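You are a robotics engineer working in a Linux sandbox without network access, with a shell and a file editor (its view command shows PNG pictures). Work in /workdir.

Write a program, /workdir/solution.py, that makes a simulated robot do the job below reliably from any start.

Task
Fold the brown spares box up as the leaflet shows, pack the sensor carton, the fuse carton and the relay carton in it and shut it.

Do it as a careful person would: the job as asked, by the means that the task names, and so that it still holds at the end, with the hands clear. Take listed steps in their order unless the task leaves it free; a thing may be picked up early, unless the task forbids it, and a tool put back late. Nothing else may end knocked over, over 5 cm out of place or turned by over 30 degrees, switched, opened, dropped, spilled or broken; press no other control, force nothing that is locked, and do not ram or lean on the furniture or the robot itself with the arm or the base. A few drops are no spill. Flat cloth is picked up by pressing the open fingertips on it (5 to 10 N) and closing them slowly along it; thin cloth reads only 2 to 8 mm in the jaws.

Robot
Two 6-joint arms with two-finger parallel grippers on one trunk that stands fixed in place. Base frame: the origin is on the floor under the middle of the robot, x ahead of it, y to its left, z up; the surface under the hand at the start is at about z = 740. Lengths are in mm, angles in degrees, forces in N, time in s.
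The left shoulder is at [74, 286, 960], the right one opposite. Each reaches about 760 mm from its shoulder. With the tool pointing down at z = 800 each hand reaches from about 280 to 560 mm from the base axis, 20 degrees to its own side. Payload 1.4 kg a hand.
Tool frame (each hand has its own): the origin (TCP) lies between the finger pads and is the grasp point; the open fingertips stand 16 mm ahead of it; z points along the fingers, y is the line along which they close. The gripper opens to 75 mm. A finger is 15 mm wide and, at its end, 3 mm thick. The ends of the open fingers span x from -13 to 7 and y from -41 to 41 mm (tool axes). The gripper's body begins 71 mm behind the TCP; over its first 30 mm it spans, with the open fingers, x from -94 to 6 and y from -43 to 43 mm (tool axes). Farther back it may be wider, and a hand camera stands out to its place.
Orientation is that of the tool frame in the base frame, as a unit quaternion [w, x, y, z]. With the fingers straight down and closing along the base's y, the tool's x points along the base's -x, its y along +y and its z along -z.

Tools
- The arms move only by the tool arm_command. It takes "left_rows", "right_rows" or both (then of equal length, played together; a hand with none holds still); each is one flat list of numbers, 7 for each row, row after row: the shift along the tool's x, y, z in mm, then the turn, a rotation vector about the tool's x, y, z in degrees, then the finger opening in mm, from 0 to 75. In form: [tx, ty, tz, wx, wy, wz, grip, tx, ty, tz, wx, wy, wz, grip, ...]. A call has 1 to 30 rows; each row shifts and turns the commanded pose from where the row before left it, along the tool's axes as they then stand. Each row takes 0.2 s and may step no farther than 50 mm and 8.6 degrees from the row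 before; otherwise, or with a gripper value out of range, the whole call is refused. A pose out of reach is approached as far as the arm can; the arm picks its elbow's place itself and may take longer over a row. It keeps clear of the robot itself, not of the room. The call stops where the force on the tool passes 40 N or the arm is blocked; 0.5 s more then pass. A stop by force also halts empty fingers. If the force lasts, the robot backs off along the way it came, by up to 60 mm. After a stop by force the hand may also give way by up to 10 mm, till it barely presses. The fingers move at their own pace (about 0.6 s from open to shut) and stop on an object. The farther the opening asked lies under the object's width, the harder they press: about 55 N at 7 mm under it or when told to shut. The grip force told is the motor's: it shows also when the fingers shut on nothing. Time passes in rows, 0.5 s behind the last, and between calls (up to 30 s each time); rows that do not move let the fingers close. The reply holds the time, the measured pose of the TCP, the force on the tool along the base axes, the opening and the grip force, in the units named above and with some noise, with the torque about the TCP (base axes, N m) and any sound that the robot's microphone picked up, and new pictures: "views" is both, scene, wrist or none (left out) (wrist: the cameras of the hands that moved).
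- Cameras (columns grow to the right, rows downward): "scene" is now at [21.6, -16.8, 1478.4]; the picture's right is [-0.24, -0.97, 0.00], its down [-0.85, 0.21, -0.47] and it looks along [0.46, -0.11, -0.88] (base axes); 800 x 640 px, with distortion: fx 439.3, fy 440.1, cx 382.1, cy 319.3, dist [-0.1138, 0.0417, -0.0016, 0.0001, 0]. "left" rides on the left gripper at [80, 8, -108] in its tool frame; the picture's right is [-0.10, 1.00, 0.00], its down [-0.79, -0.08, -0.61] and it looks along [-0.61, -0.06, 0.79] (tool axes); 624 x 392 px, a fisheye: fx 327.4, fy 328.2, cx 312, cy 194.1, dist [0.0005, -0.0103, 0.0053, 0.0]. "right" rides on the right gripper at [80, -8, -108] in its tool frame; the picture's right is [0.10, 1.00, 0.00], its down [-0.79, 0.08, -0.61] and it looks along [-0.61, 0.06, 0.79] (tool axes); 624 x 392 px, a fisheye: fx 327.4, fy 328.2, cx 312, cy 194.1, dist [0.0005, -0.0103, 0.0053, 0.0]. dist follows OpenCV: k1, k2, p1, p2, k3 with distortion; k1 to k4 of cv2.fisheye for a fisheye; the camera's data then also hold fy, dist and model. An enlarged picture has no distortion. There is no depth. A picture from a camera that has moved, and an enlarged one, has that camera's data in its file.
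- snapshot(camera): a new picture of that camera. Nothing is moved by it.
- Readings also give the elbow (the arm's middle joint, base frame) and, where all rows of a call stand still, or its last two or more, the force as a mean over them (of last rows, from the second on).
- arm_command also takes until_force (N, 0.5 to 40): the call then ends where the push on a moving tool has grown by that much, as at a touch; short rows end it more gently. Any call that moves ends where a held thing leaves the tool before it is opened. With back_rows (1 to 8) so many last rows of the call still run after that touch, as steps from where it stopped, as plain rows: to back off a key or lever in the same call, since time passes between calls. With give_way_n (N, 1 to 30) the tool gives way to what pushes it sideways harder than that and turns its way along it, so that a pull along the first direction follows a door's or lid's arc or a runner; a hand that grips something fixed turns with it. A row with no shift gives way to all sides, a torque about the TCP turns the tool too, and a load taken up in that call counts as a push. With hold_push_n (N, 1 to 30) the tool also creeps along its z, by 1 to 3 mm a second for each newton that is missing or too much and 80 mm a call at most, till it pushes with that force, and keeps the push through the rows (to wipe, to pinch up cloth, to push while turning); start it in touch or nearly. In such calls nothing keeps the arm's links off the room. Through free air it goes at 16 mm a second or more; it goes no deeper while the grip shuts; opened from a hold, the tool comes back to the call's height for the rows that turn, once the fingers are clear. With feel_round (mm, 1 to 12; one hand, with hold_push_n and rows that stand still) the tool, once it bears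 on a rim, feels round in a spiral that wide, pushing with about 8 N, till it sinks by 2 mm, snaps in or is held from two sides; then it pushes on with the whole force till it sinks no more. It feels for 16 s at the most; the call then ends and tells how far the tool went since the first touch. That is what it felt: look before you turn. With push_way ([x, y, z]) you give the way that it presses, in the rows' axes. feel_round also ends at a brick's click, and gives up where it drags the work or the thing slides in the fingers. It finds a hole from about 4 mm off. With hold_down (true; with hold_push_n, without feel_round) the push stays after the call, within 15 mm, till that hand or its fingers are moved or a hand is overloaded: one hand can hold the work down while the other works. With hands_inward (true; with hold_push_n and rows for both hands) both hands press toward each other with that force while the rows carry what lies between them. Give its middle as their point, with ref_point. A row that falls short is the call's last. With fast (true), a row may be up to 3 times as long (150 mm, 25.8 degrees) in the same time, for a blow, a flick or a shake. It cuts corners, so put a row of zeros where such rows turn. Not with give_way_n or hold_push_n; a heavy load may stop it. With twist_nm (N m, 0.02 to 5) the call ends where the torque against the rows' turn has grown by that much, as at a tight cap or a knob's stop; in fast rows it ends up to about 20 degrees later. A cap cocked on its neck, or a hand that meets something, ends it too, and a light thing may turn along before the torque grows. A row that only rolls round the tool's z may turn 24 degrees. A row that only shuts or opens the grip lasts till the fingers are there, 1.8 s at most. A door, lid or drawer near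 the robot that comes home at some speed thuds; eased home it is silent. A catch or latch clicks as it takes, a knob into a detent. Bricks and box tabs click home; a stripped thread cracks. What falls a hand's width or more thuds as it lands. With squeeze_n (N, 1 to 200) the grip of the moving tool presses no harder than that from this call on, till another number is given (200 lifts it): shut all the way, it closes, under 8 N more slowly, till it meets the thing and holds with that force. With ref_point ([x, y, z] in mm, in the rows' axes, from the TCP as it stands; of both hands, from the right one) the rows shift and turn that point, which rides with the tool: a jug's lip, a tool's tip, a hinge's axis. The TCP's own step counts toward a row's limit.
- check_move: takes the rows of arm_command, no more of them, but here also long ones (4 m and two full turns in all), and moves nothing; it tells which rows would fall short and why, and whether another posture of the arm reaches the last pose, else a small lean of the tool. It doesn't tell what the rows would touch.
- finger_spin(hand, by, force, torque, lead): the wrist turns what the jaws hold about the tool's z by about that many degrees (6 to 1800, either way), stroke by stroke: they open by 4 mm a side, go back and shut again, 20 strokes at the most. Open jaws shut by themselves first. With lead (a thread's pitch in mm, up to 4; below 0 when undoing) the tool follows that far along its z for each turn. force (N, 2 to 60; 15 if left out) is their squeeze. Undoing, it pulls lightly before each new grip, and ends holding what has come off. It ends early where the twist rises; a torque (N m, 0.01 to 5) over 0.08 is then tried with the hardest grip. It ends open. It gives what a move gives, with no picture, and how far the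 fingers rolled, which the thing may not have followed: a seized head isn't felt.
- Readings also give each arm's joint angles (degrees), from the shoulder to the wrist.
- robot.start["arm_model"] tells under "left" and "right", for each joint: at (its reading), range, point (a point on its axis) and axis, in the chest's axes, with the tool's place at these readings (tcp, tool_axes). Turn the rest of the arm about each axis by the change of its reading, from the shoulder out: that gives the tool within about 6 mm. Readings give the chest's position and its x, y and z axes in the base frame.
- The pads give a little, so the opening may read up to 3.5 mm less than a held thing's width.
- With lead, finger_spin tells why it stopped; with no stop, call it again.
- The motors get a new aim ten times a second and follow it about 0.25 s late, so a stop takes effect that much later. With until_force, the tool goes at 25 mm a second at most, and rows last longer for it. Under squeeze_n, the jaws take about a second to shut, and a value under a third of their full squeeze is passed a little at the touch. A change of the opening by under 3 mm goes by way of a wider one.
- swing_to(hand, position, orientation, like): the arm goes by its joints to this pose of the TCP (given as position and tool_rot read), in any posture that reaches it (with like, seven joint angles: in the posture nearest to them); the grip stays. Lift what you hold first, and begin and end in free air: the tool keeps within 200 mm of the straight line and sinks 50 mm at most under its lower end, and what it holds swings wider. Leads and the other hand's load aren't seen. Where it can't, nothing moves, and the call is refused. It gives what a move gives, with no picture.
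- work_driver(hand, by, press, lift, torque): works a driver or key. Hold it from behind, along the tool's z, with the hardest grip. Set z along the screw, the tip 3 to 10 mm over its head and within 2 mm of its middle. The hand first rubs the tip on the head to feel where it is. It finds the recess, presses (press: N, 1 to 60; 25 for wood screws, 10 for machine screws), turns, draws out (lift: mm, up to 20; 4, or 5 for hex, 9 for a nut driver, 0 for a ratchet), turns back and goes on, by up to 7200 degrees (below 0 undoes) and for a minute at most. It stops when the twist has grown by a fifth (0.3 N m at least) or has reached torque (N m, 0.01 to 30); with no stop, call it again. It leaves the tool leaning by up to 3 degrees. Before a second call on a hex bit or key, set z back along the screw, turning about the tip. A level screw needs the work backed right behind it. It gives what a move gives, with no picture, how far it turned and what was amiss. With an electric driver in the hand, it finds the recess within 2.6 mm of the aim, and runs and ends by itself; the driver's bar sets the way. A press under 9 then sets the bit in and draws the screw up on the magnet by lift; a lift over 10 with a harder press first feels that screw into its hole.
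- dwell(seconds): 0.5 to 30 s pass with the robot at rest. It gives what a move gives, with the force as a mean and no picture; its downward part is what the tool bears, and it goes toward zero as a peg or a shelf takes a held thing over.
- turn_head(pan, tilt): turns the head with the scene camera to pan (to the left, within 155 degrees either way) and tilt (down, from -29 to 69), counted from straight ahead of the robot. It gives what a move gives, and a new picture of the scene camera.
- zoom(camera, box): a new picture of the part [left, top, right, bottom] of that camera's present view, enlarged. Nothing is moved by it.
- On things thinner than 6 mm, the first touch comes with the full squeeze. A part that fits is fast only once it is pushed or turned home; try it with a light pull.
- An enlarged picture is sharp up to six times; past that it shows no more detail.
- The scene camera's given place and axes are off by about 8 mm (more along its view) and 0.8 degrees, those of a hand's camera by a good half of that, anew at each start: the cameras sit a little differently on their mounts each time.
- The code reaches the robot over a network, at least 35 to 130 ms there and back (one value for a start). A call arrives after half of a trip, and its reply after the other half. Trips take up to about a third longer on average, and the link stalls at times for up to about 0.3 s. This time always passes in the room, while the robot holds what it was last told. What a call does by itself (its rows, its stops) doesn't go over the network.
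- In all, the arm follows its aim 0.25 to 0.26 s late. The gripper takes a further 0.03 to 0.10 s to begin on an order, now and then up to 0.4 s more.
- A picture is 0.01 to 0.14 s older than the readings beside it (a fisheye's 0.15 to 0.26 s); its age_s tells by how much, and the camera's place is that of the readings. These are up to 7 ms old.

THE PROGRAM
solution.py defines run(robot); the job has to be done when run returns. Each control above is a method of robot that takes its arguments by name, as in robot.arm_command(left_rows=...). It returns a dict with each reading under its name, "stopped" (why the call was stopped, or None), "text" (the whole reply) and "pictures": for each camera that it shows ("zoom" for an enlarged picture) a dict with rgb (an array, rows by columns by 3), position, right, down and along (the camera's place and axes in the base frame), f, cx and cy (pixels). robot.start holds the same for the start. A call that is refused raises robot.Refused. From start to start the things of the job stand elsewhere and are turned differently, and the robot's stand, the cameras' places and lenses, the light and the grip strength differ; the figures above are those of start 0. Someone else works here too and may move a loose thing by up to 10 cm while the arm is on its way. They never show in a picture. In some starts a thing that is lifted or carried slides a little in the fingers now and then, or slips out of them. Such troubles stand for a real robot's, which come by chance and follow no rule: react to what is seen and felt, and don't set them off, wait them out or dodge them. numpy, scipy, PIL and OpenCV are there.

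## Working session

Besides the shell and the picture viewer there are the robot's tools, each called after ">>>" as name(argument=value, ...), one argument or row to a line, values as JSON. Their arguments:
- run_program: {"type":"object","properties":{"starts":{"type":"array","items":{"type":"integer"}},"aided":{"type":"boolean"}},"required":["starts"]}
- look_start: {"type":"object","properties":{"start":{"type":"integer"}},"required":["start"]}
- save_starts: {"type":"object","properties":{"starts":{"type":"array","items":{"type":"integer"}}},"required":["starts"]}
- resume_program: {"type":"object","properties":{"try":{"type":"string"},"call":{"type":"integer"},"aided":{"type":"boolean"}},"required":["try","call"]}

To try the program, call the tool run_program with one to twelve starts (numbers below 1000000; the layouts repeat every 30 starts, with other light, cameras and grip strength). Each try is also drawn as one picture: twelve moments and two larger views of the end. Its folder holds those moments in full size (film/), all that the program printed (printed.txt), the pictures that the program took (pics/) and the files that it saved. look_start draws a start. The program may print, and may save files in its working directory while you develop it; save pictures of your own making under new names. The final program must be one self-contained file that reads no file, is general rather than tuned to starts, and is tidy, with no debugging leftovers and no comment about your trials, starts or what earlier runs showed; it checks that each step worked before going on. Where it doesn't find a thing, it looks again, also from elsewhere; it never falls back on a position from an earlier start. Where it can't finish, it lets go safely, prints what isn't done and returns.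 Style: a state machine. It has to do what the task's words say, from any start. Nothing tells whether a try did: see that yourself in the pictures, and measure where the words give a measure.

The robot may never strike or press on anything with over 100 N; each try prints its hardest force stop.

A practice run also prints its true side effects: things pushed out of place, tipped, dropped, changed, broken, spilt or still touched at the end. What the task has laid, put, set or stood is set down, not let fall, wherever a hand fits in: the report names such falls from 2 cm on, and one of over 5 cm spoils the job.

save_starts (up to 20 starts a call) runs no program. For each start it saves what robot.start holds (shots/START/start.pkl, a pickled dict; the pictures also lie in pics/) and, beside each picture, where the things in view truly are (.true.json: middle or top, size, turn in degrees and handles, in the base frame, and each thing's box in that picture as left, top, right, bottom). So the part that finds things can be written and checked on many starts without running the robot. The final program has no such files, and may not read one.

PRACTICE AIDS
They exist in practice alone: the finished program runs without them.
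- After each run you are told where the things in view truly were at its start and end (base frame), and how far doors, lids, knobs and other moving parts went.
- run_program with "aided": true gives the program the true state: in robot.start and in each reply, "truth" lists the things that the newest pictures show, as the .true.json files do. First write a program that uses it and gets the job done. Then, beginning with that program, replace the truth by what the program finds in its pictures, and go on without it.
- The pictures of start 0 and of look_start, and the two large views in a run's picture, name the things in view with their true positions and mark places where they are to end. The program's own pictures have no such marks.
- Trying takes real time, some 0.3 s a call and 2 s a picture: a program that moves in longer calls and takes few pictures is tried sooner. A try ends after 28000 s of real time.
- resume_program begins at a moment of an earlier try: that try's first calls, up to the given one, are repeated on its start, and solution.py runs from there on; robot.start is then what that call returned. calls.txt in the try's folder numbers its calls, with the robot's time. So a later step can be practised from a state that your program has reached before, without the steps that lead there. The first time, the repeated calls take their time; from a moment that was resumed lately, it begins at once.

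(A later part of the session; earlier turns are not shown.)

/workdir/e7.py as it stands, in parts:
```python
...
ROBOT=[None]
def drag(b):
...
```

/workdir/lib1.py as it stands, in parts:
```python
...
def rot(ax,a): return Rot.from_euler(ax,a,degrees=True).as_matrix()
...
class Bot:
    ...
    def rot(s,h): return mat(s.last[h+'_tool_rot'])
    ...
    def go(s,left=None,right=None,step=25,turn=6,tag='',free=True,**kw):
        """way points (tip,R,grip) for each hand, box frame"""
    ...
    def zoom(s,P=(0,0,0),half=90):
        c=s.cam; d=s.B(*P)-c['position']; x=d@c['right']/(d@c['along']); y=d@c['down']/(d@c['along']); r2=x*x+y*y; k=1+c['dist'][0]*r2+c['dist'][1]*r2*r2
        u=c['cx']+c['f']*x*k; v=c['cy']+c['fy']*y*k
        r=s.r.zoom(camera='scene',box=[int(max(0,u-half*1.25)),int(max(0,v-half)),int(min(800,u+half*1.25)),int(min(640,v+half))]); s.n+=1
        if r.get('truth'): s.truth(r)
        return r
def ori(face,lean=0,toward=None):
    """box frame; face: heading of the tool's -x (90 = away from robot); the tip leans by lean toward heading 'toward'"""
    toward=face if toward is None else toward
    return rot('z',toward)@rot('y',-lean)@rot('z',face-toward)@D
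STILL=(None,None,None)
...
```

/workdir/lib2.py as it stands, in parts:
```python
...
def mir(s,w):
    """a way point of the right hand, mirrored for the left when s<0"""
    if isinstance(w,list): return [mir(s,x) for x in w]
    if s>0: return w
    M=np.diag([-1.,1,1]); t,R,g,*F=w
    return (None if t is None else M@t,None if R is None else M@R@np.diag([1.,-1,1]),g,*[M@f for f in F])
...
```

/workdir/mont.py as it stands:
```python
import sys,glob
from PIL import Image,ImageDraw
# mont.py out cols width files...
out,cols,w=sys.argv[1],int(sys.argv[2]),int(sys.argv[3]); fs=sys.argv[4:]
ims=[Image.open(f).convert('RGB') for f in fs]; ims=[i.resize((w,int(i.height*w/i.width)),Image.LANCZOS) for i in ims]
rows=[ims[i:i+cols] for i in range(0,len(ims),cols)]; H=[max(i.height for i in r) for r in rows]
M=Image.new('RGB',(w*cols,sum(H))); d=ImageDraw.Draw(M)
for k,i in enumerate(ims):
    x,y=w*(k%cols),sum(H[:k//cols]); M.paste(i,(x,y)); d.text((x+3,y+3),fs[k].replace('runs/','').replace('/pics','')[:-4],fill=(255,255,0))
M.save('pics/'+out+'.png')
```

View /workdir/pics/a.png

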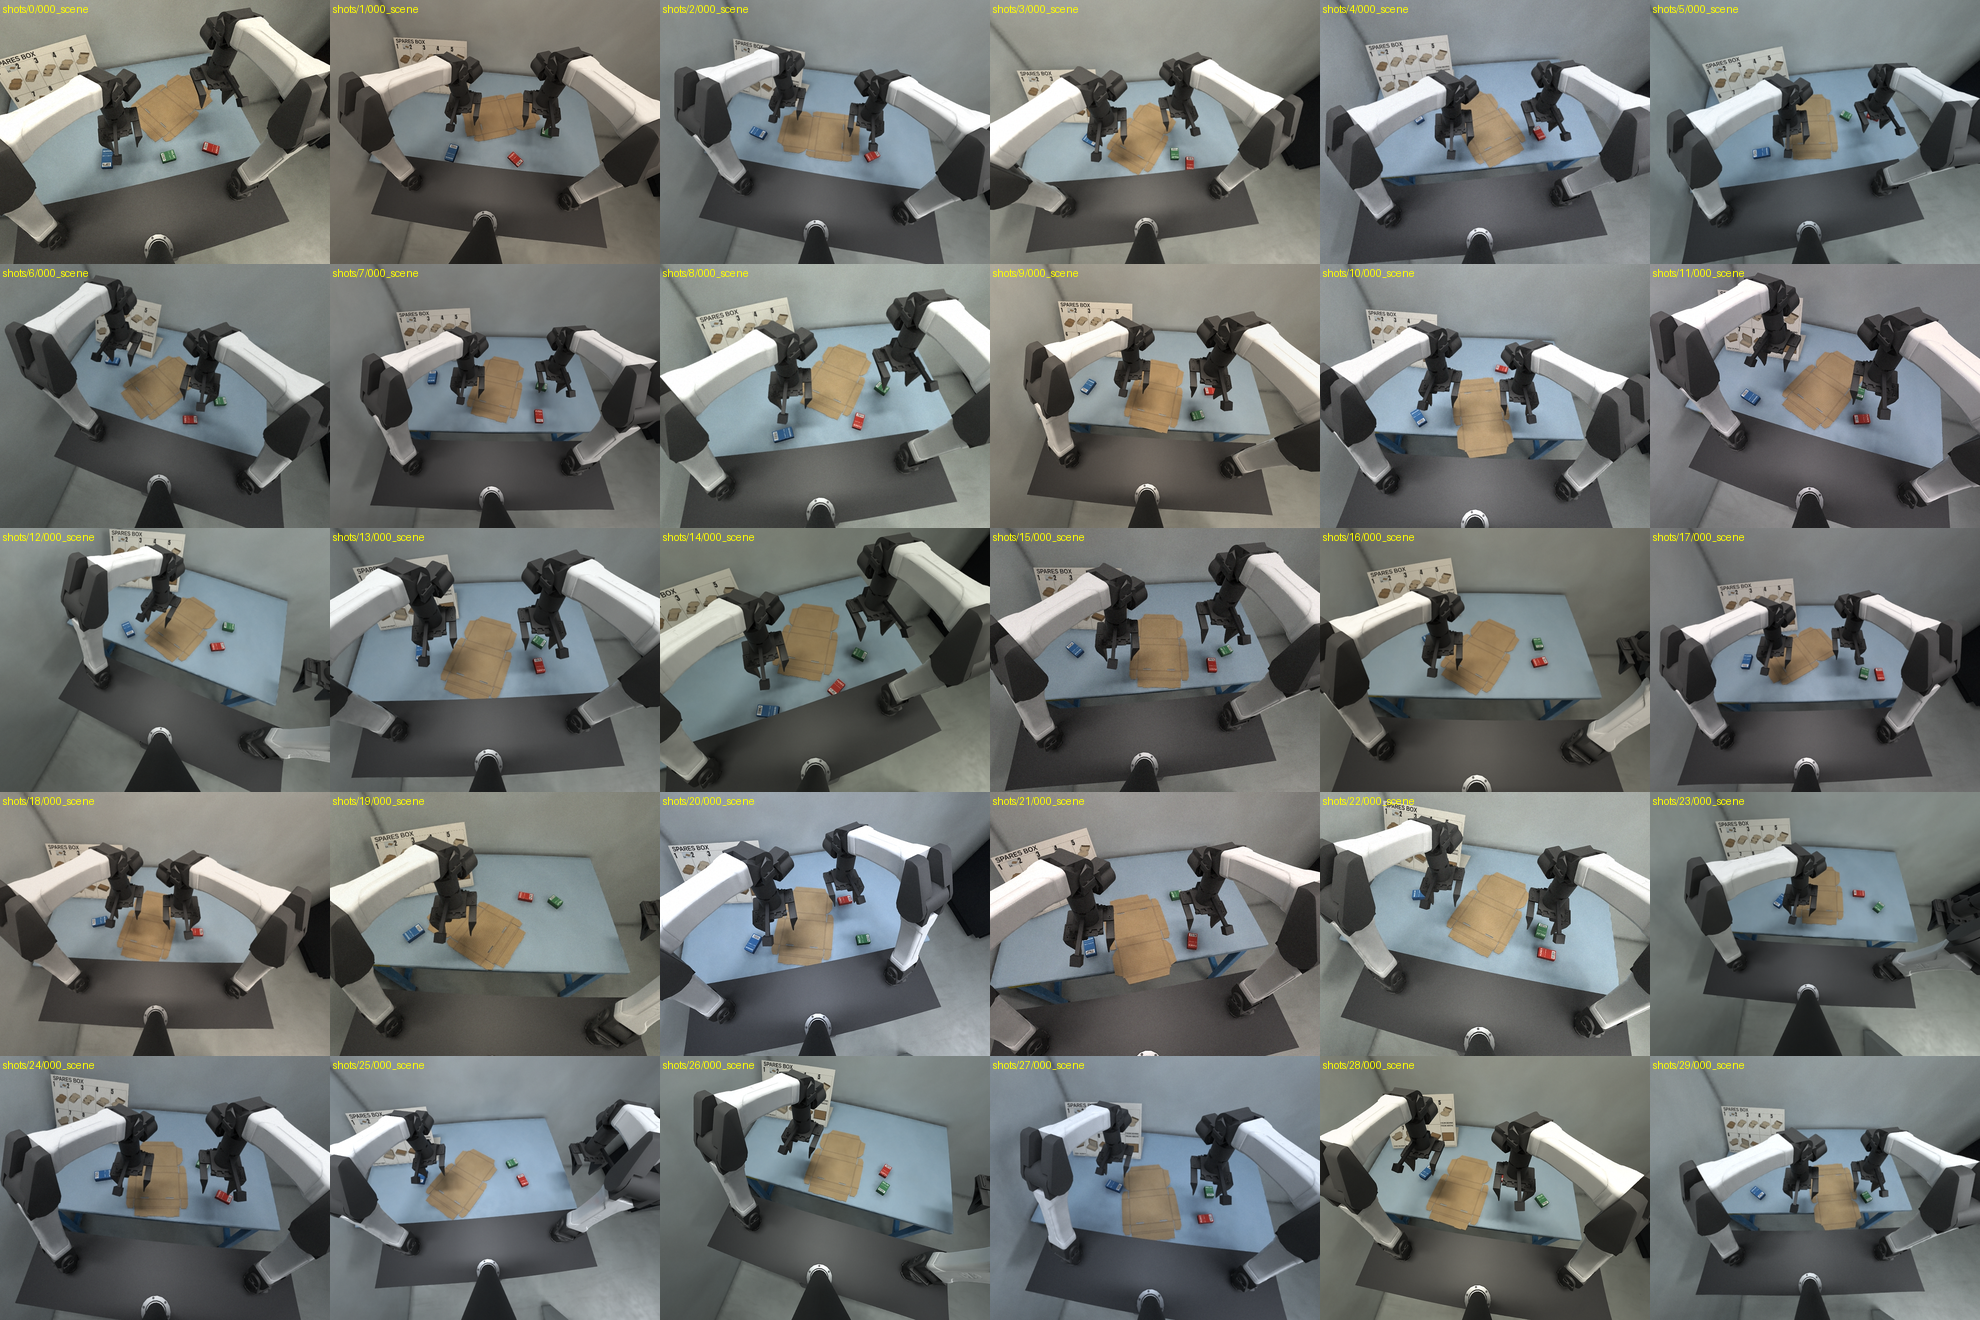

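```bash
cd /workdir && python3 - <<'E'
import pickle,json,glob,numpy as np
for i in range(30):
    s=pickle.load(open(f'shots/{i}/start.pkl','rb')); T={}
    for f in glob.glob(f'shots/{i}/pics/*true.json'):
        j=json.load(open(f)); 
        for t in (j['things'] if 'things' in j else list(j.values())[0]): T[t['name']]=t
    g=lambda n:('%4d %4d %4d'%(*T[n]['centre'][:2],T[n]['yaw']) if n in T else '   ?    ?    ?')
    print('%2d'%i,'|',' | '.join(g(n) for n in('brown spares box','sensor carton','fuse carton','relay carton')),'|',np.round(s['right_joint angles']).astype(int) if abs(s['right_position'][1])>450 else '', s['chest position'][2] if abs(s['chest position'][2]-960)>2 else '')
print([ (k,type(v).__name__) for k,v in s.items()]); print(s['pictures']['scene'].keys()); print(T['fuse carton'],T['brown spares box'])
print({(n,tuple(t['size'])) for i in range(30) for f in glob.glob(f'shots/{i}/pics/*true.json') for t in json.load(open(f))['things'] for n in [t['name']] if 'carton' in n or n.endswith('box')})
E
```

```text
 0 |  517 -167 -150 |  324  136 -100 |  266 -312  147 |  273 -119 -177 |  
 1 |  480   37 -160 |  236  205   82 |  241 -112  -40 |  406 -276  171 |  
 2 |  403   -2    2 |  341  378  -14 |  317 -222   34 |  570 -187  -65 |  
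 3 |  367    5 -126 |  398  265  -33 |  215 -248   79 |  275 -179   83 |  
 4 |  411 -106  -68 |  547  278  -57 |  379 -341  105 |  487 -400  125 |  
 5 |  416  -90  -98 |  332  180 -178 |  456 -465  -34 |  484 -305  138 |  
 6 |  388  169 -123 |  499  467 -175 |  275  -61   16 |  418 -193   19 |  
 7 |  454  -24 -105 |  556  353   93 |  316 -247  -93 |  499 -289  -19 |  
 8 |  470 -125 -124 |  250  122 -170 |  269 -208   63 |  415 -357  130 |  
 9 |  382   -9 -100 |  440  360 -113 |  457 -315 -175 |  311 -227   16 |  
10 |  468   -1   99 |  363  292  -50 |  691 -123  164 |  591 -241  159 |  
11 |  390   86 -112 |  274  386  165 |  317 -132 -161 |  444 -100  -93 |  
12 |  470  123 -108 |  376  368  -40 |  466 -108   29 |  610 -134 -172 |  
13 |  342   37 -112 |  415  300  -85 |  324 -243   96 |  446 -262  -41 |  
14 |  446 -124 -121 |  210  111  157 |  212 -181 -153 |  322 -339  -50 |  
15 |  402 -108  -97 |  477  306  137 |  332 -350   82 |  401 -439   15 |  
16 |  475   15 -121 |  606  254   37 |  461 -290   14 |  567 -298  -83 | [-41  23   0  82  74  90 -40] 
17 |  494   83 -149 |  460  322  -95 |  363 -401   89 |  370 -315 -111 |  
18 |  342   58 -103 |  393  324 -164 |  347 -202    0 |  465 -166 -155 |  
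19 |  454   45  -31 |  431  356   45 |  653 -144  -12 |  626 -285  134 | [-34  24   0  82  74  91 -34] 
20 |  345   -8 -107 |  334  229   56 |  482 -248    1 |  254 -273   -5 |  
21 |  500  -33   94 |  404  172  -83 |  357 -262   71 |  618 -259    4 |  
22 |  422   72 -108 |  483  393   16 |  307 -204   -4 |  405 -175   81 |  
23 |  462  -41  -90 |  438  192 -120 |  521 -279  178 |  432 -390   48 | [-45   4   0 102  74  90 -45] 
24 |  450   46  -85 |  472  306 -164 |  414 -258  -25 |  582 -165  -21 |  
25 |  368  140 -128 |  451  339 -100 |  378 -231  107 |  494 -189   19 |  
26 |  447   65  -90 |  587  365 -167 |  517 -192   70 |  412 -191 -111 |  
27 |  336   51  -76 |  435  256  -15 |  317 -216   12 |  465 -239  -84 |  
28 |  374  166  -99 |  493  371   65 |  532  -59  -78 |  409 -263  -54 |  
29 |  464 -144   94 |  406  298  -38 |  568 -375 -152 |  366 -336  -66 |  
[('stopped', 'NoneType'), ('text', 'str'), ('t', 'float'), ('left_position', 'list'), ('left_tool_rot', 'list'), ('left_force', 'list'), ('left_torque', 'list'), ('left_grip_width', 'float'), ('left_gripper_force', 'float'), ('left_joint angles', 'list'), ('left_elbow', 'list'), ('right_position', 'list'), ('right_tool_rot', 'list'), ('right_force', 'list'), ('right_torque', 'list'), ('right_grip_width', 'float'), ('right_gripper_force', 'float'), ('right_joint angles', 'list'), ('right_elbow', 'list'), ('chest position', 'list'), ('chest axes', 'list'), ('head pan, tilt', 'list'), ('pictures', 'dict'), ('arm_model', 'dict')]
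dict_keys(['position', 'right', 'down', 'along', 'f', 'cx', 'cy', 'fy', 'dist', 'model', 'age_s', 'rgb'])
{'name': 'fuse carton', 'centre': [568.0, -375.0, 750.0], 'size': [40.0, 70.0, 20.0], 'yaw': -152.0, 'tilt': 0, 'foot_top_z': [740.0, 760.0], 'box': [110, 236, 147, 269]} {'name': 'brown spares box', 'centre': [464.0, -144.0, 741.0], 'size': [203.0, 143.0, 3.0], 'yaw': 94.0, 'tilt': 0, 'foot_top_z': [740.0, 743.0], 'box': [140, 140, 299, 231]}
{('relay carton', (42.0, 60.0, 26.0)), ('fuse carton', (40.0, 70.0, 20.0)), ('sensor carton', (45.0, 85.0, 24.0)), ('brown spares box', (203.0, 143.0, 3.0))}
```

```bash
cd /workdir && for r in 062 063 064 065 066; do stat -c '%n %y' runs/${r}_start9/solution.py runs/${r}_start9/film.png | cut -c1-60; done; python3 - <<'E'
from PIL import Image
import glob
fs=['runs/043_start9/pics','runs/062_start9/pics']
print(sorted(glob.glob(fs[0]+'/*.png'))[:20])
print([f.split('/')[-1] for f in sorted(glob.glob(fs[1]+'/*scene.png'))])
E
R=runs/062_start9/pics; python3 mont.py a 2 936 $R/180_left.png $R/180_right.png runs/056_start9/pics/146_left.png runs/056_start9/pics/146_right.png
```

```text
runs/062_start9/solution.py 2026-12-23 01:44:32.283049478 +0
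runs/062_start9/film.png 1970-01-01 00:00:00.000000000 +0000
runs/063_start9/solution.py 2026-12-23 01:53:50.991153304 +0
runs/063_start9/film.png 1970-01-01 00:00:00.000000000 +0000
runs/064_start9/solution.py 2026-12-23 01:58:45.405155628 +0
runs/064_start9/film.png 1970-01-01 00:00:00.000000000 +0000
runs/065_start9/solution.py 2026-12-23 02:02:29.729161123 +0
runs/065_start9/film.png 1970-01-01 00:00:00.000000000 +0000
runs/066_start9/solution.py 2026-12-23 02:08:06.641544147 +0
runs/066_start9/film.png 1970-01-01 00:00:00.000000000 +0000
['runs/043_start9/pics/000_left.png', 'runs/043_start9/pics/000_right.png', 'runs/043_start9/pics/000_scene.png', 'runs/043_start9/pics/001_left.png', 'runs/043_start9/pics/001_right.png', 'runs/043_start9/pics/001_scene.png', 'runs/043_start9/pics/010_left.png', 'runs/043_start9/pics/010_right.png', 'runs/043_start9/pics/010_scene.png', 'runs/043_start9/pics/016_left.png', 'runs/043_start9/pics/016_right.png', 'runs/043_start9/pics/016_scene.png', 'runs/043_start9/pics/022_left.png', 'runs/043_start9/pics/022_right.png', 'runs/043_start9/pics/022_scene.png', 'runs/043_start9/pics/030_left.png', 'runs/043_start9/pics/030_right.png', 'runs/043_start9/pics/030_scene.png', 'runs/043_start9/pics/033_left.png', 'runs/043_start9/pics/035_left.png']
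['168_scene.png', '180_scene.png', '184_scene.png', '188_scene.png', '190_scene.png', '193_scene.png', '195_scene.png', '198_scene.png']
```

View /workdir/pics/a.png

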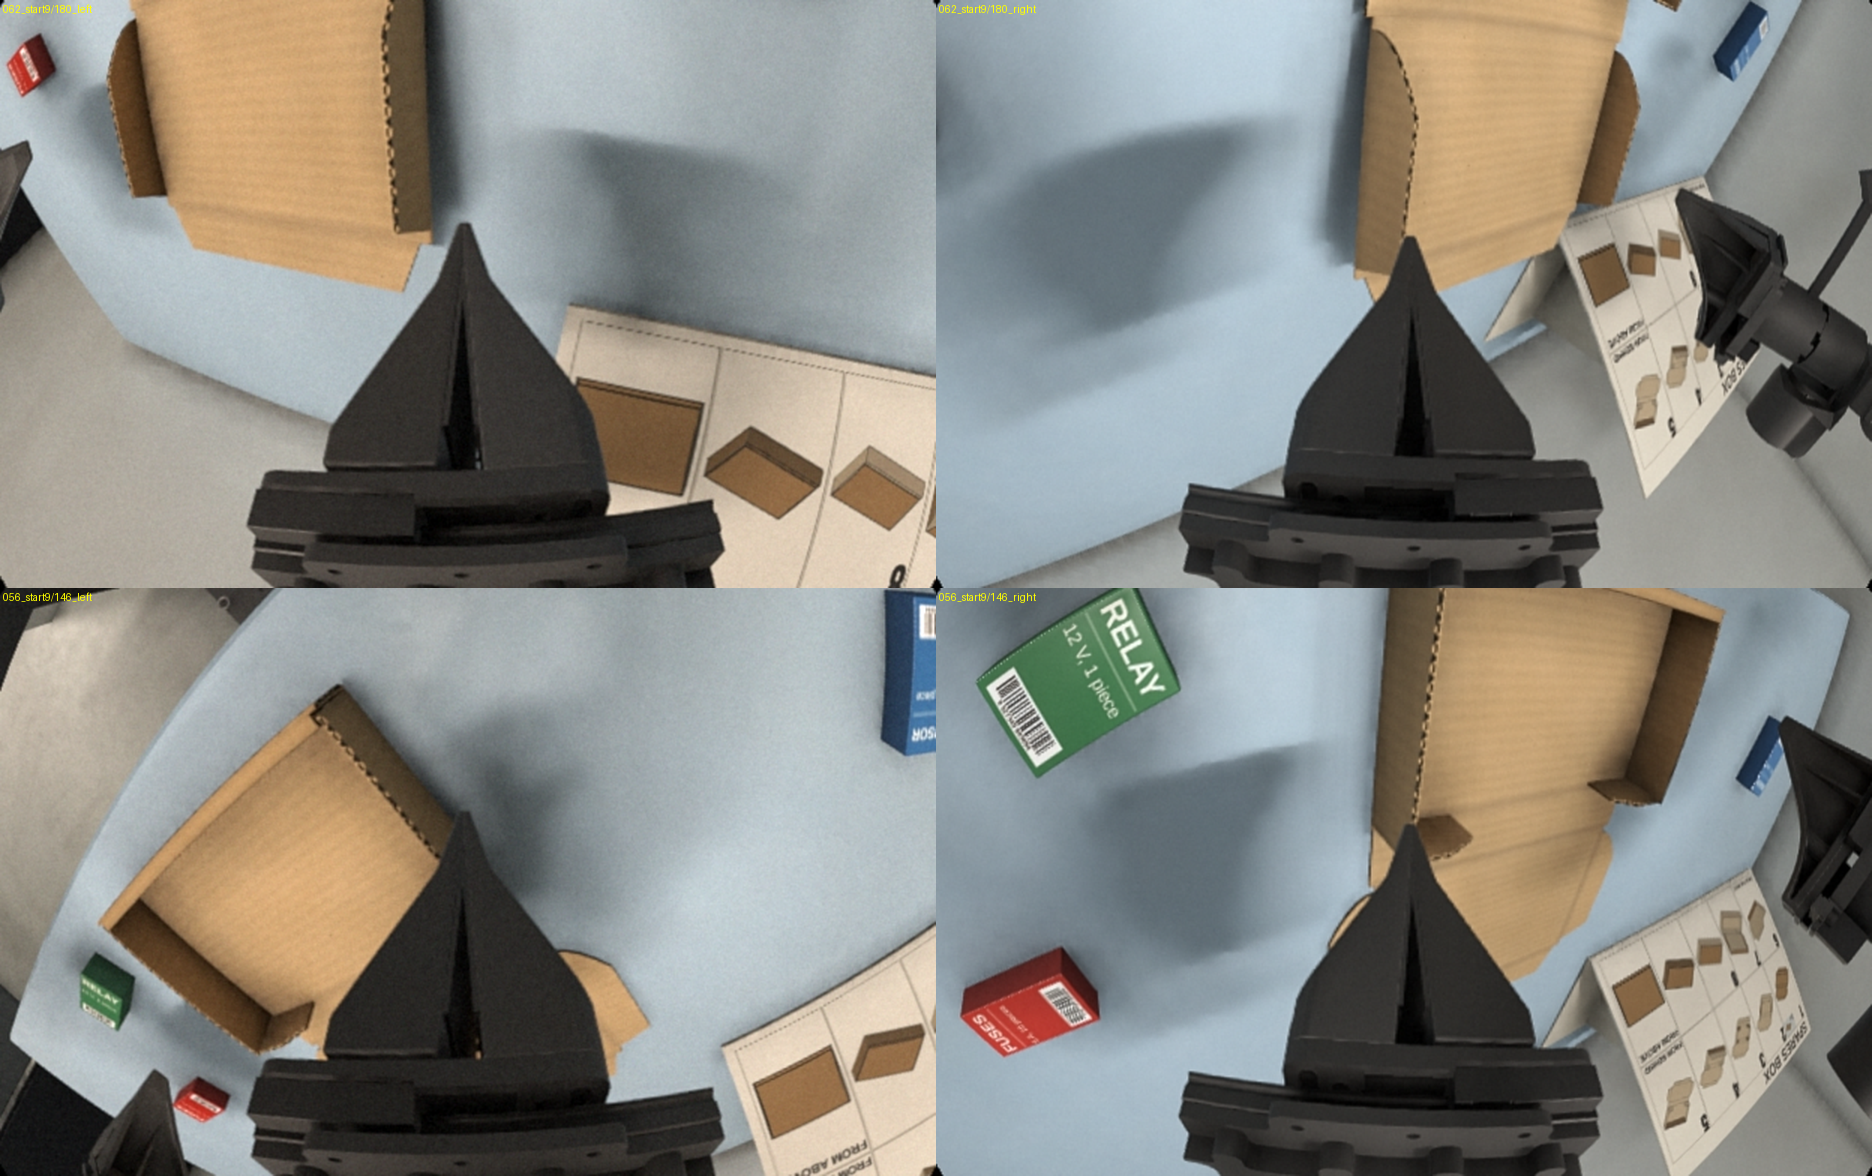

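```bash
cd /workdir && cat > e9.py <<'E'
exec(open('/workdir/e7.py').read())
def run(robot):
    ROBOT[0]=robot; b=Bot(robot); b.Bc,b.BR=np.array([400,0,740.]),rot('z',-90); out=[]
    home=([260,0,170],ori(90,15,180),75)
    go(b,1,home,mir(-1,home),tag=None); r=robot.turn_head(pan=0,tilt=61); b.cam=r['pictures']['scene']; out.append(dict(r))
    drag(b); L=([175,60,130],ori(90,20,180),75)
    def shot(a,o):
        up=lambda w:(np.array(w[0])*[1,1,0]+[0,0,90],w[1],w[2])
        go(b,1,[up(a),a,STILL],mir(-1,[up(o),o,STILL]),tag=None,views='wrist'); out.append(dict(b.last))
        go(b,1,up(a),mir(-1,up(o)),tag=None)
    shot(L,L); out.append(dict(b.zoom((0,60,0),140)))
    for w in [([150,35,25],ori(90,6,180),0),([152,10,40],ori(90,50,180),0),([110,10,40],ori(90,33,180),0),([135,90,40],ori(85,14,135),0),([135,-90,40],ori(225,4,135),0),([150,150,40],ori(90,52,180),0)]: shot(w,w)
    for w in [([100,140,40],rot('x',24)@ori(90,-15,180),0),([35,-90,60],rot('y',18)@ori(180,2,90),0),([0,0,40],ori(90,28,180),0)]: shot(w,home); shot(home,w)
    pickle.dump(out,open('cal.pkl','wb'))
E
cat lib1.py lib2.py e9.py > solution.py
```

```text
(no output)
```

>>> run_program(
  starts=[9,24,26],
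  aided=true,
)

```text
start 9: the program crashed; ended at 85 s after 43 calls; force stops 1, the hardest at 48 N; side effects: sp sensor is still touched; picture: runs/067_start9/film.png
truly, at the start (base frame, mm): brown spares box middle [382.0, -9.0, 741.0], turned -100.0 degrees; sensor carton middle [440.0, 360.0, 752.0], turned -113.0 degrees; brown spares box inside top [383.0, -9.0, 743.0], turned -100.0 degrees; fuse carton middle [457.0, -315.0, 750.0], turned -175.0 degrees; relay carton middle [311.0, -227.0, 753.0], turned 16.0 degrees; brown spares box left front ear middle [312.0, 126.0, 741.0], turned to 0.0 degrees (shut 90.0, open 0.0); brown spares box front wall middle [292.0, 7.0, 741.0], turned to -0.0 degrees (shut 90.0, open 0.0); brown spares box left side middle [403.0, 110.0, 741.0], turned to 0.0 degrees (shut 90.0, open 0.0); brown spares box wall top middle [270.0, 11.0, 741.0], turned to -0.0 degrees (shut 90.0, open 0.0); brown spares box inner wall middle [249.0, 15.0, 741.0], turned to -0.0 degrees (shut 90.0, open 0.0); brown spares box left back ear middle [491.0, 94.0, 741.0], turned to 0.0 degrees (shut 90.0, open 0.0); brown spares box back wall middle [471.0, -24.0, 741.0], turned to -0.0 degrees (shut 90.0, open 0.0); brown spares box right front ear middle [271.0, -111.0, 741.0], turned to 0.0 degrees (shut 90.0, open 0.0); brown spares box right side middle [361.0, -127.0, 741.0], turned to 0.0 degrees (shut 90.0, open 0.0); brown spares box right back ear middle [449.0, -143.0, 741.0], turned to 0.0 degrees (shut 90.0, open 0.0); brown spares box left lid wing middle [577.0, 70.0, 741.0], turned to 0.0 degrees (shut 90.0, open 0.0)
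truly, at the end (base frame, mm): brown spares box middle [400.0, -28.0, 742.0], turned -93.0 degrees; sensor carton middle [407.0, 148.0, 752.0], turned -115.0 degrees; brown spares box inside top [401.0, -28.0, 743.0], turned -93.0 degrees; fuse carton middle [457.0, -315.0, 750.0], turned -175.0 degrees; relay carton middle [311.0, -227.0, 753.0], turned 16.0 degrees; brown spares box left side middle [405.0, 93.0, 742.0], turned to -0.0 degrees (shut 90.0, open 0.0); brown spares box left front ear middle [313.0, 96.0, 742.0], turned to 0.0 degrees (shut 90.0, open 0.0); brown spares box left back ear middle [495.0, 88.0, 742.0], turned to 0.1 degrees (shut 90.0, open 0.0); brown spares box front wall middle [309.0, -24.0, 742.0], turned to 0.2 degrees (shut 90.0, open 0.0); brown spares box back wall middle [490.0, -32.0, 742.0], turned to -0.0 degrees (shut 90.0, open 0.0); brown spares box left lid wing middle [583.0, 75.0, 742.0], turned to 0.0 degrees (shut 90.0, open 0.0); brown spares box wall top middle [287.0, -23.0, 742.0], turned to -0.0 degrees (shut 90.0, open 0.0); brown spares box inner wall middle [265.0, -22.0, 742.0], turned to -0.0 degrees (shut 90.0, open 0.0); brown spares box lid middle [576.0, -36.0, 742.0], turned to -0.0 degrees (shut 90.0, open 0.0); brown spares box right side middle [394.0, -149.0, 742.0], turned to 0.2 degrees (shut 90.0, open 0.0); brown spares box right front ear middle [303.0, -144.0, 742.0], turned to 0.0 degrees (shut 90.0, open 0.0)
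truly, parts that move: brown spares box left front ear turns from 90 (shut) to 0 (open) degrees: 0 at the start, 0 to 0 on the way, 0 at the end; brown spares box front wall turns from 90 (shut) to 0 (open) degrees: -0 at the start, -0 to 0.2 on the way, 0.2 at the end; brown spares box left side turns from 90 (shut) to 0 (open) degrees: 0 at the start, 0 to 0.2 on the way, -0 at the end; brown spares box wall top turns from 90 (shut) to 0 (open) degrees: -0 at the start, -0 to -0 on the way, -0 at the end; brown spares box inner wall turns from 90 (shut) to 0 (open) degrees: -0 at the start, -0 to -0 on the way, -0 at the end; brown spares box left back ear turns from 90 (shut) to 0 (open) degrees: 0 at the start, 0 to 0.1 on the way, 0.1 at the end; brown spares box back wall turns from 90 (shut) to 0 (open) degrees: -0 at the start, -0 to 0.1 on the way, -0 at the end; brown spares box right front ear turns from 90 (shut) to 0 (open) degrees: 0 at the start, 0 to 0 on the way, 0 at the end
 [  3.7 -11.6  -0. ] [ 0.5 -3.3 -0. ]
       box [397, 0, 741] -94 tilt 0
   e [-4.6  6.6 -0. ] [-0.2 -3.4 -0. ]
   e [-2.8  3.7 -0. ] [-0.  -2.6 -0. ]
   e [ 3.3 -9.6 -0. ] [ 0.5 -1.8 -0. ]
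       box [399, 0, 741] -93 tilt 0
   LIMIT left [ -8.5  74.3  25.   92.7 -39.6  41.8]
   LIMIT left [ -4.2  82.3  13.8  92.1 -47.5  21.3]
   ! left hand out of reach, approached as far as the arm can: row 18 (row 18: joint 4 at its end (1 is at the shoulder); short by 7.0 mm and 3.0 degrees)
   ! right hand out of reach, approached as far as the arm can: row 15 (row 15: the arm would meet the robot's body; short by 12.0 mm and 4.0 degrees)
   ! left hand out of reach, approached as far as the arm can: row 16 (row 16: the arm would meet the robot's body; short by 4.0 mm and 1.0 degrees)
   ! left hand out of reach, approached as far as the arm can: row 1 (row 1: the arm would meet the robot's body; short by 23.0 mm and 2.0 degrees)
   ! stopped in row 14 (left hand): the force on the tool passed its limit at 48 N (the readings are from after the stop); the commanded pose is now the measured one
42 stop   t85.2 l tip [-121.8    3.7   29. ] err [0. 0. 0.] F [0.3 2.  6.7] g 0.0
42 stop   t85.2 r tip [342.1  -2.5 152.8] err [0. 0. 0.] F [ 0.  -0.2  2.5] g 74.5
       box [400, -28, 742] -93 tilt 0
Traceback (most recent call last):
  File "solution.py", line 207, in run
    for w in [([100,140,40],rot('x',24)@ori(90,-15,180),0),([35,-90,60],rot('y',18)@ori(180,2,90),0),([0,0,40],ori(90,28,180),0)]: shot(w,home); shot(home,w)
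                                                                                                                                                 ~~~~^^^^^^^^
  File "solution.py", line 203, in shot
    go(b,1,[up(a),a,STILL],mir(-1,[up(o),o,STILL]),tag=None,views='wrist'); out.append(dict(b.last))
    ~~^^^^^^^^^^^^^^^^^^^^^^^^^^^^^^^^^^^^^^^^^^^^^^^^^^^^^^^^^^^^^^^^^^^^
  File "solution.py", line 183, in go
    return b.go(**{HAND[k*s]:mir(s,w) for k,w in ((1,a),(-1,o)) if w is not None},**kw)
           ~~~~^^^^^^^^^^^^^^^^^^^^^^^^^^^^^^^^^^^^^^^^^^^^^^^^^^^^^^^^^^^^^^^^^^^^^^^^
  File "solution.py", line 89, in go
    s.show('stop',rows); raise RuntimeError('stop')
                         ^^^^^^^^^^^^^^^^^^^^^^^^^^
RuntimeError: stop

start 24: the program crashed; ended at 69 s after 33 calls; force stops 1, the hardest at 45 N; side effects: none; picture: runs/067_start24/film.png
truly, at the start (base frame, mm): brown spares box middle [450.0, 46.0, 741.0], turned -85.0 degrees; sensor carton middle [472.0, 306.0, 752.0], turned -164.0 degrees; brown spares box inside top [452.0, 46.0, 743.0], turned -85.0 degrees; fuse carton middle [414.0, -258.0, 750.0], turned -25.0 degrees; relay carton middle [582.0, -165.0, 753.0], turned -21.0 degrees; brown spares box left front ear middle [348.0, 158.0, 741.0], turned to 0.0 degrees (shut 90.0, open 0.0); brown spares box inner wall middle [316.0, 35.0, 741.0], turned to 0.0 degrees (shut 90.0, open 0.0); brown spares box wall top middle [337.0, 36.0, 741.0], turned to -0.0 degrees (shut 90.0, open 0.0); brown spares box front wall middle [360.0, 38.0, 741.0], turned to -0.0 degrees (shut 90.0, open 0.0); brown spares box left side middle [440.0, 167.0, 741.0], turned to 0.0 degrees (shut 90.0, open 0.0); brown spares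 box right front ear middle [369.0, -82.0, 741.0], turned to 0.0 degrees (shut 90.0, open 0.0); brown spares box left back ear middle [529.0, 174.0, 741.0], turned to 0.0 degrees (shut 90.0, open 0.0); brown spares box back wall middle [541.0, 54.0, 741.0], turned to -0.0 degrees (shut 90.0, open 0.0); brown spares box right side middle [461.0, -74.0, 741.0], turned to 0.0 degrees (shut 90.0, open 0.0); brown spares box right back ear middle [550.0, -66.0, 741.0], turned to 0.0 degrees (shut 90.0, open 0.0); brown spares box left lid wing middle [619.0, 173.0, 741.0], turned to 0.0 degrees (shut 90.0, open 0.0)
truly, at the end (base frame, mm): brown spares box middle [410.0, 5.0, 741.0], turned -89.0 degrees; sensor carton middle [472.0, 306.0, 752.0], turned -164.0 degrees; brown spares box inside top [411.0, 5.0, 743.0], turned -89.0 degrees; fuse carton middle [414.0, -258.0, 750.0], turned -25.0 degrees; relay carton middle [582.0, -165.0, 753.0], turned -21.0 degrees; brown spares box left front ear middle [317.0, 125.0, 742.0], turned to -0.0 degrees (shut 90.0, open 0.0); brown spares box left side middle [408.0, 126.0, 742.0], turned to 0.1 degrees (shut 90.0, open 0.0); brown spares box left back ear middle [498.0, 127.0, 742.0], turned to 0.1 degrees (shut 90.0, open 0.0); brown spares box right side middle [411.0, -115.0, 742.0], turned to 0.1 degrees (shut 90.0, open 0.0); brown spares box right front ear middle [319.0, -116.0, 742.0], turned to -0.0 degrees (shut 90.0, open 0.0); brown spares box front wall middle [319.0, 4.0, 742.0], turned to 0.2 degrees (shut 90.0, open 0.0); brown spares box wall top middle [297.0, 4.0, 742.0], turned to 0.0 degrees (shut 90.0, open 0.0); brown spares box inner wall middle [275.0, 4.0, 742.0], turned to 0.0 degrees (shut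 90.0, open 0.0); brown spares box right back ear middle [501.0, -114.0, 742.0], turned to 0.2 degrees (shut 90.0, open 0.0); brown spares box left lid wing middle [587.0, 118.0, 742.0], turned to 0.0 degrees (shut 90.0, open 0.0); brown spares box back wall middle [500.0, 6.0, 742.0], turned to 0.1 degrees (shut 90.0, open 0.0)
truly, parts that move: brown spares box left front ear turns from 90 (shut) to 0 (open) degrees: 0 at the start, 0 to 0 on the way, -0 at the end; brown spares box inner wall turns from 90 (shut) to 0 (open) degrees: 0 at the start, 0 to 0 on the way, 0 at the end; brown spares box wall top turns from 90 (shut) to 0 (open) degrees: -0 at the start, -0 to -0 on the way, 0 at the end; brown spares box front wall turns from 90 (shut) to 0 (open) degrees: -0 at the start, -0 to 0.2 on the way, 0.2 at the end; brown spares box left side turns from 90 (shut) to 0 (open) degrees: 0 at the start, 0 to 0.1 on the way, 0.1 at the end; brown spares box right front ear turns from 90 (shut) to 0 (open) degrees: 0 at the start, 0 to 0 on the way, -0 at the end; brown spares box left back ear turns from 90 (shut) to 0 (open) degrees: 0 at the start, 0 to 0.1 on the way, 0.1 at the end; brown spares box back wall turns from 90 (shut) to 0 (open) degrees: -0 at the start, -0 to 0.2 on the way, 0.1 at the end
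       box [450, 46, 741] -85 tilt 0
   e [  6.4 -12.7  -0. ] [  4.8 -10.   -0. ]
   e [ 2.8 -5.6  0. ] [-0.2 -3.7 -0. ]
   e [ 2.5 -2.6  0. ] [-0.7 -2.  -0. ]
       box [410, 5, 741] -89 tilt 0
   LIMIT right [  8.4  75.6  22.2  92.6  40.  -39.4]
   LIMIT left [ -2.3  82.1  13.8  90.1 -47.8  18.2]
   LIMIT right [  4.   82.3  13.8  90.2  47.7 -18.6]
   ! right hand out of reach, approached as far as the arm can: row 18 (row 18: joint 4 at its end (1 is at the shoulder); short by 7.0 mm and 3.0 degrees)
   ! right hand out of reach, approached as far as the arm can: row 15 (row 15: the arm would meet the robot's body; short by 6.0 mm and 2.0 degrees)
   ! left hand out of reach, approached as far as the arm can: row 16 (row 16: the arm would meet the robot's body; short by 6.0 mm and 2.0 degrees)
   ! left hand out of reach, approached as far as the arm can: row 1 (row 1: the arm would meet the robot's body; short by 27.0 mm and 2.0 degrees)
   ! stopped in row 5 (left hand): the force on the tool passed its limit at 45 N (the readings are from after the stop); the commanded pose is now the measured one
32 stop   t69.2 l tip [-235.8  -81.9    6.4] err [0. 0. 0.] F [-0.8 -2.3  8.8] g 18.5
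32 stop   t69.2 r tip [311.1 -26.7 111.8] err [0. 0. 0.] F [-1.1 -4.7 -0.8] g 56.0
Traceback (most recent call last):
  File "solution.py", line 207, in run
    for w in [([100,140,40],rot('x',24)@ori(90,-15,180),0),([35,-90,60],rot('y',18)@ori(180,2,90),0),([0,0,40],ori(90,28,180),0)]: shot(w,home); shot(home,w)
                                                                                                                                   ~~~~^^^^^^^^
  File "solution.py", line 203, in shot
    go(b,1,[up(a),a,STILL],mir(-1,[up(o),o,STILL]),tag=None,views='wrist'); out.append(dict(b.last))
    ~~^^^^^^^^^^^^^^^^^^^^^^^^^^^^^^^^^^^^^^^^^^^^^^^^^^^^^^^^^^^^^^^^^^^^
  File "solution.py", line 183, in go
    return b.go(**{HAND[k*s]:mir(s,w) for k,w in ((1,a),(-1,o)) if w is not None},**kw)
           ~~~~^^^^^^^^^^^^^^^^^^^^^^^^^^^^^^^^^^^^^^^^^^^^^^^^^^^^^^^^^^^^^^^^^^^^^^^^
  File "solution.py", line 89, in go
    s.show('stop',rows); raise RuntimeError('stop')
                         ^^^^^^^^^^^^^^^^^^^^^^^^^^
RuntimeError: stop

start 26: the program crashed; ended at 68 s after 34 calls; force stops 1, the hardest at 47 N; side effects: none; picture: runs/067_start26/film.png
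truly, at the start (base frame, mm): brown spares box middle [447.0, 65.0, 741.0], turned -90.0 degrees; sensor carton middle [587.0, 365.0, 752.0], turned -167.0 degrees; brown spares box inside top [449.0, 65.0, 743.0], turned -90.0 degrees; fuse carton middle [517.0, -192.0, 750.0], turned 70.0 degrees; relay carton middle [412.0, -191.0, 753.0], turned -111.0 degrees; brown spares box left front ear middle [355.0, 185.0, 741.0], turned to 0.0 degrees (shut 90.0, open 0.0); brown spares box left side middle [447.0, 185.0, 741.0], turned to 0.0 degrees (shut 90.0, open 0.0); brown spares box front wall middle [356.0, 64.0, 741.0], turned to -0.0 degrees (shut 90.0, open 0.0); brown spares box wall top middle [334.0, 64.0, 741.0], turned to -0.0 degrees (shut 90.0, open 0.0); brown spares box inner wall middle [312.0, 64.0, 741.0], turned to 0.0 degrees (shut 90.0, open 0.0); brown spares box left back ear middle [537.0, 185.0, 741.0], turned to 0.0 degrees (shut 90.0, open 0.0); brown spares box back wall middle [538.0, 65.0, 741.0], turned to -0.0 degrees (shut 90.0, open 0.0); brown spares box right front ear middle [356.0, -56.0, 741.0], turned to 0.0 degrees (shut 90.0, open 0.0); brown spares box right side middle [447.0, -56.0, 741.0], turned to 0.0 degrees (shut 90.0, open 0.0); brown spares box left lid wing middle [626.0, 176.0, 741.0], turned to 0.0 degrees (shut 90.0, open 0.0); brown spares box lid middle [623.0, 65.0, 741.0], turned to 0.0 degrees (shut 90.0, open 0.0)
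truly, at the end (base frame, mm): brown spares box middle [410.0, 7.0, 741.0], turned -91.0 degrees; sensor carton middle [587.0, 365.0, 752.0], turned -167.0 degrees; brown spares box inside top [411.0, 7.0, 743.0], turned -91.0 degrees; fuse carton middle [517.0, -192.0, 750.0], turned 70.0 degrees; relay carton middle [412.0, -191.0, 753.0], turned -111.0 degrees; brown spares box left front ear middle [320.0, 129.0, 742.0], turned to -0.0 degrees (shut 90.0, open 0.0); brown spares box left side middle [412.0, 128.0, 742.0], turned to 0.1 degrees (shut 90.0, open 0.0); brown spares box left back ear middle [502.0, 126.0, 742.0], turned to 0.1 degrees (shut 90.0, open 0.0); brown spares box right side middle [408.0, -114.0, 742.0], turned to 0.1 degrees (shut 90.0, open 0.0); brown spares box front wall middle [319.0, 9.0, 742.0], turned to 0.2 degrees (shut 90.0, open 0.0); brown spares box wall top middle [297.0, 9.0, 742.0], turned to -0.0 degrees (shut 90.0, open 0.0); brown spares box right front ear middle [316.0, -112.0, 742.0], turned to -0.0 degrees (shut 90.0, open 0.0); brown spares box inner wall middle [275.0, 9.0, 742.0], turned to -0.0 degrees (shut 90.0, open 0.0); brown spares box right back ear middle [498.0, -115.0, 742.0], turned to 0.1 degrees (shut 90.0, open 0.0); brown spares box back wall middle [500.0, 5.0, 742.0], turned to 0.1 degrees (shut 90.0, open 0.0); brown spares box left lid wing middle [590.0, 115.0, 742.0], turned to 0.0 degrees (shut 90.0, open 0.0)
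truly, parts that move: brown spares box left front ear turns from 90 (shut) to 0 (open) degrees: 0 at the start, 0 to 0 on the way, -0 at the end; brown spares box left side turns from 90 (shut) to 0 (open) degrees: 0 at the start, 0 to 0.1 on the way, 0.1 at the end; brown spares box front wall turns from 90 (shut) to 0 (open) degrees: -0 at the start, -0 to 0.2 on the way, 0.2 at the end; brown spares box wall top turns from 90 (shut) to 0 (open) degrees: -0 at the start, -0 to -0 on the way, -0 at the end; brown spares box inner wall turns from 90 (shut) to 0 (open) degrees: 0 at the start, 0 to 0 on the way, -0 at the end; brown spares box left back ear turns from 90 (shut) to 0 (open) degrees: 0 at the start, 0 to 0.1 on the way, 0.1 at the end; brown spares box back wall turns from 90 (shut) to 0 (open) degrees: -0 at the start, -0 to 0.2 on the way, 0.1 at the end; brown spares box right front ear turns from 90 (shut) to 0 (open) degrees: 0 at the start, 0 to 0 on the way, -0 at the end
       box [447, 65, 741] -90 tilt 0
   e [  6.8 -13.3  -0. ] [  6.  -12.9  -0. ]
   e [-1.1 -5.1  0. ] [-2.6 -4.1 -0. ]
   e [ 0.1 -4.1  0. ] [-2.4 -3.1 -0. ]
       box [410, 7, 741] -91 tilt 0
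   LIMIT left [ -7.1  75.2  23.   93.2 -39.7  41.1]
   LIMIT left [ -2.7  82.3  13.8  91.6 -47.6  20.5]
   LIMIT right [  3.6  82.1  13.8  88.7  47.9 -16.3]
   ! left hand out of reach, approached as far as the arm can: row 18 (row 18: joint 4 at its end (1 is at the shoulder); short by 7.0 mm and 3.0 degrees)
   ! right hand out of reach, approached as far as the arm can: row 15 (row 15: the arm would meet the robot's body; short by 7.0 mm and 2.0 degrees)
   ! left hand out of reach, approached as far as the arm can: row 17 (row 17: the arm would meet the robot's body; short by 12.0 mm and 4.0 degrees)
   ! left hand out of reach, approached as far as the arm can: row 1 (row 1: the arm would meet the robot's body; short by 26.0 mm and 2.0 degrees)
   ! stopped in row 6 (left hand): the force on the tool passed its limit at 47 N (the readings are from after the stop); the commanded pose is now the measured one
33 stop   t68.2 l tip [-222.2  -80.1    2.7] err [0. 0. 0.] F [ 0.8 -1.   7.8] g 23.0
33 stop   t68.2 r tip [300.  -21.9 109.9] err [0. 0. 0.] F [-0.8 -5.7 -0.9] g 46.8
Traceback (most recent call last):
  File "solution.py", line 207, in run
    for w in [([100,140,40],rot('x',24)@ori(90,-15,180),0),([35,-90,60],rot('y',18)@ori(180,2,90),0),([0,0,40],ori(90,28,180),0)]: shot(w,home); shot(home,w)
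                                                                                                                                   ~~~~^^^^^^^^
  File "solution.py", line 203, in shot
    go(b,1,[up(a),a,STILL],mir(-1,[up(o),o,STILL]),tag=None,views='wrist'); out.append(dict(b.last))
    ~~^^^^^^^^^^^^^^^^^^^^^^^^^^^^^^^^^^^^^^^^^^^^^^^^^^^^^^^^^^^^^^^^^^^^
  File "solution.py", line 183, in go
    return b.go(**{HAND[k*s]:mir(s,w) for k,w in ((1,a),(-1,o)) if w is not None},**kw)
           ~~~~^^^^^^^^^^^^^^^^^^^^^^^^^^^^^^^^^^^^^^^^^^^^^^^^^^^^^^^^^^^^^^^^^^^^^^^^
  File "solution.py", line 89, in go
    s.show('stop',rows); raise RuntimeError('stop')
                         ^^^^^^^^^^^^^^^^^^^^^^^^^^
RuntimeError: stop
```

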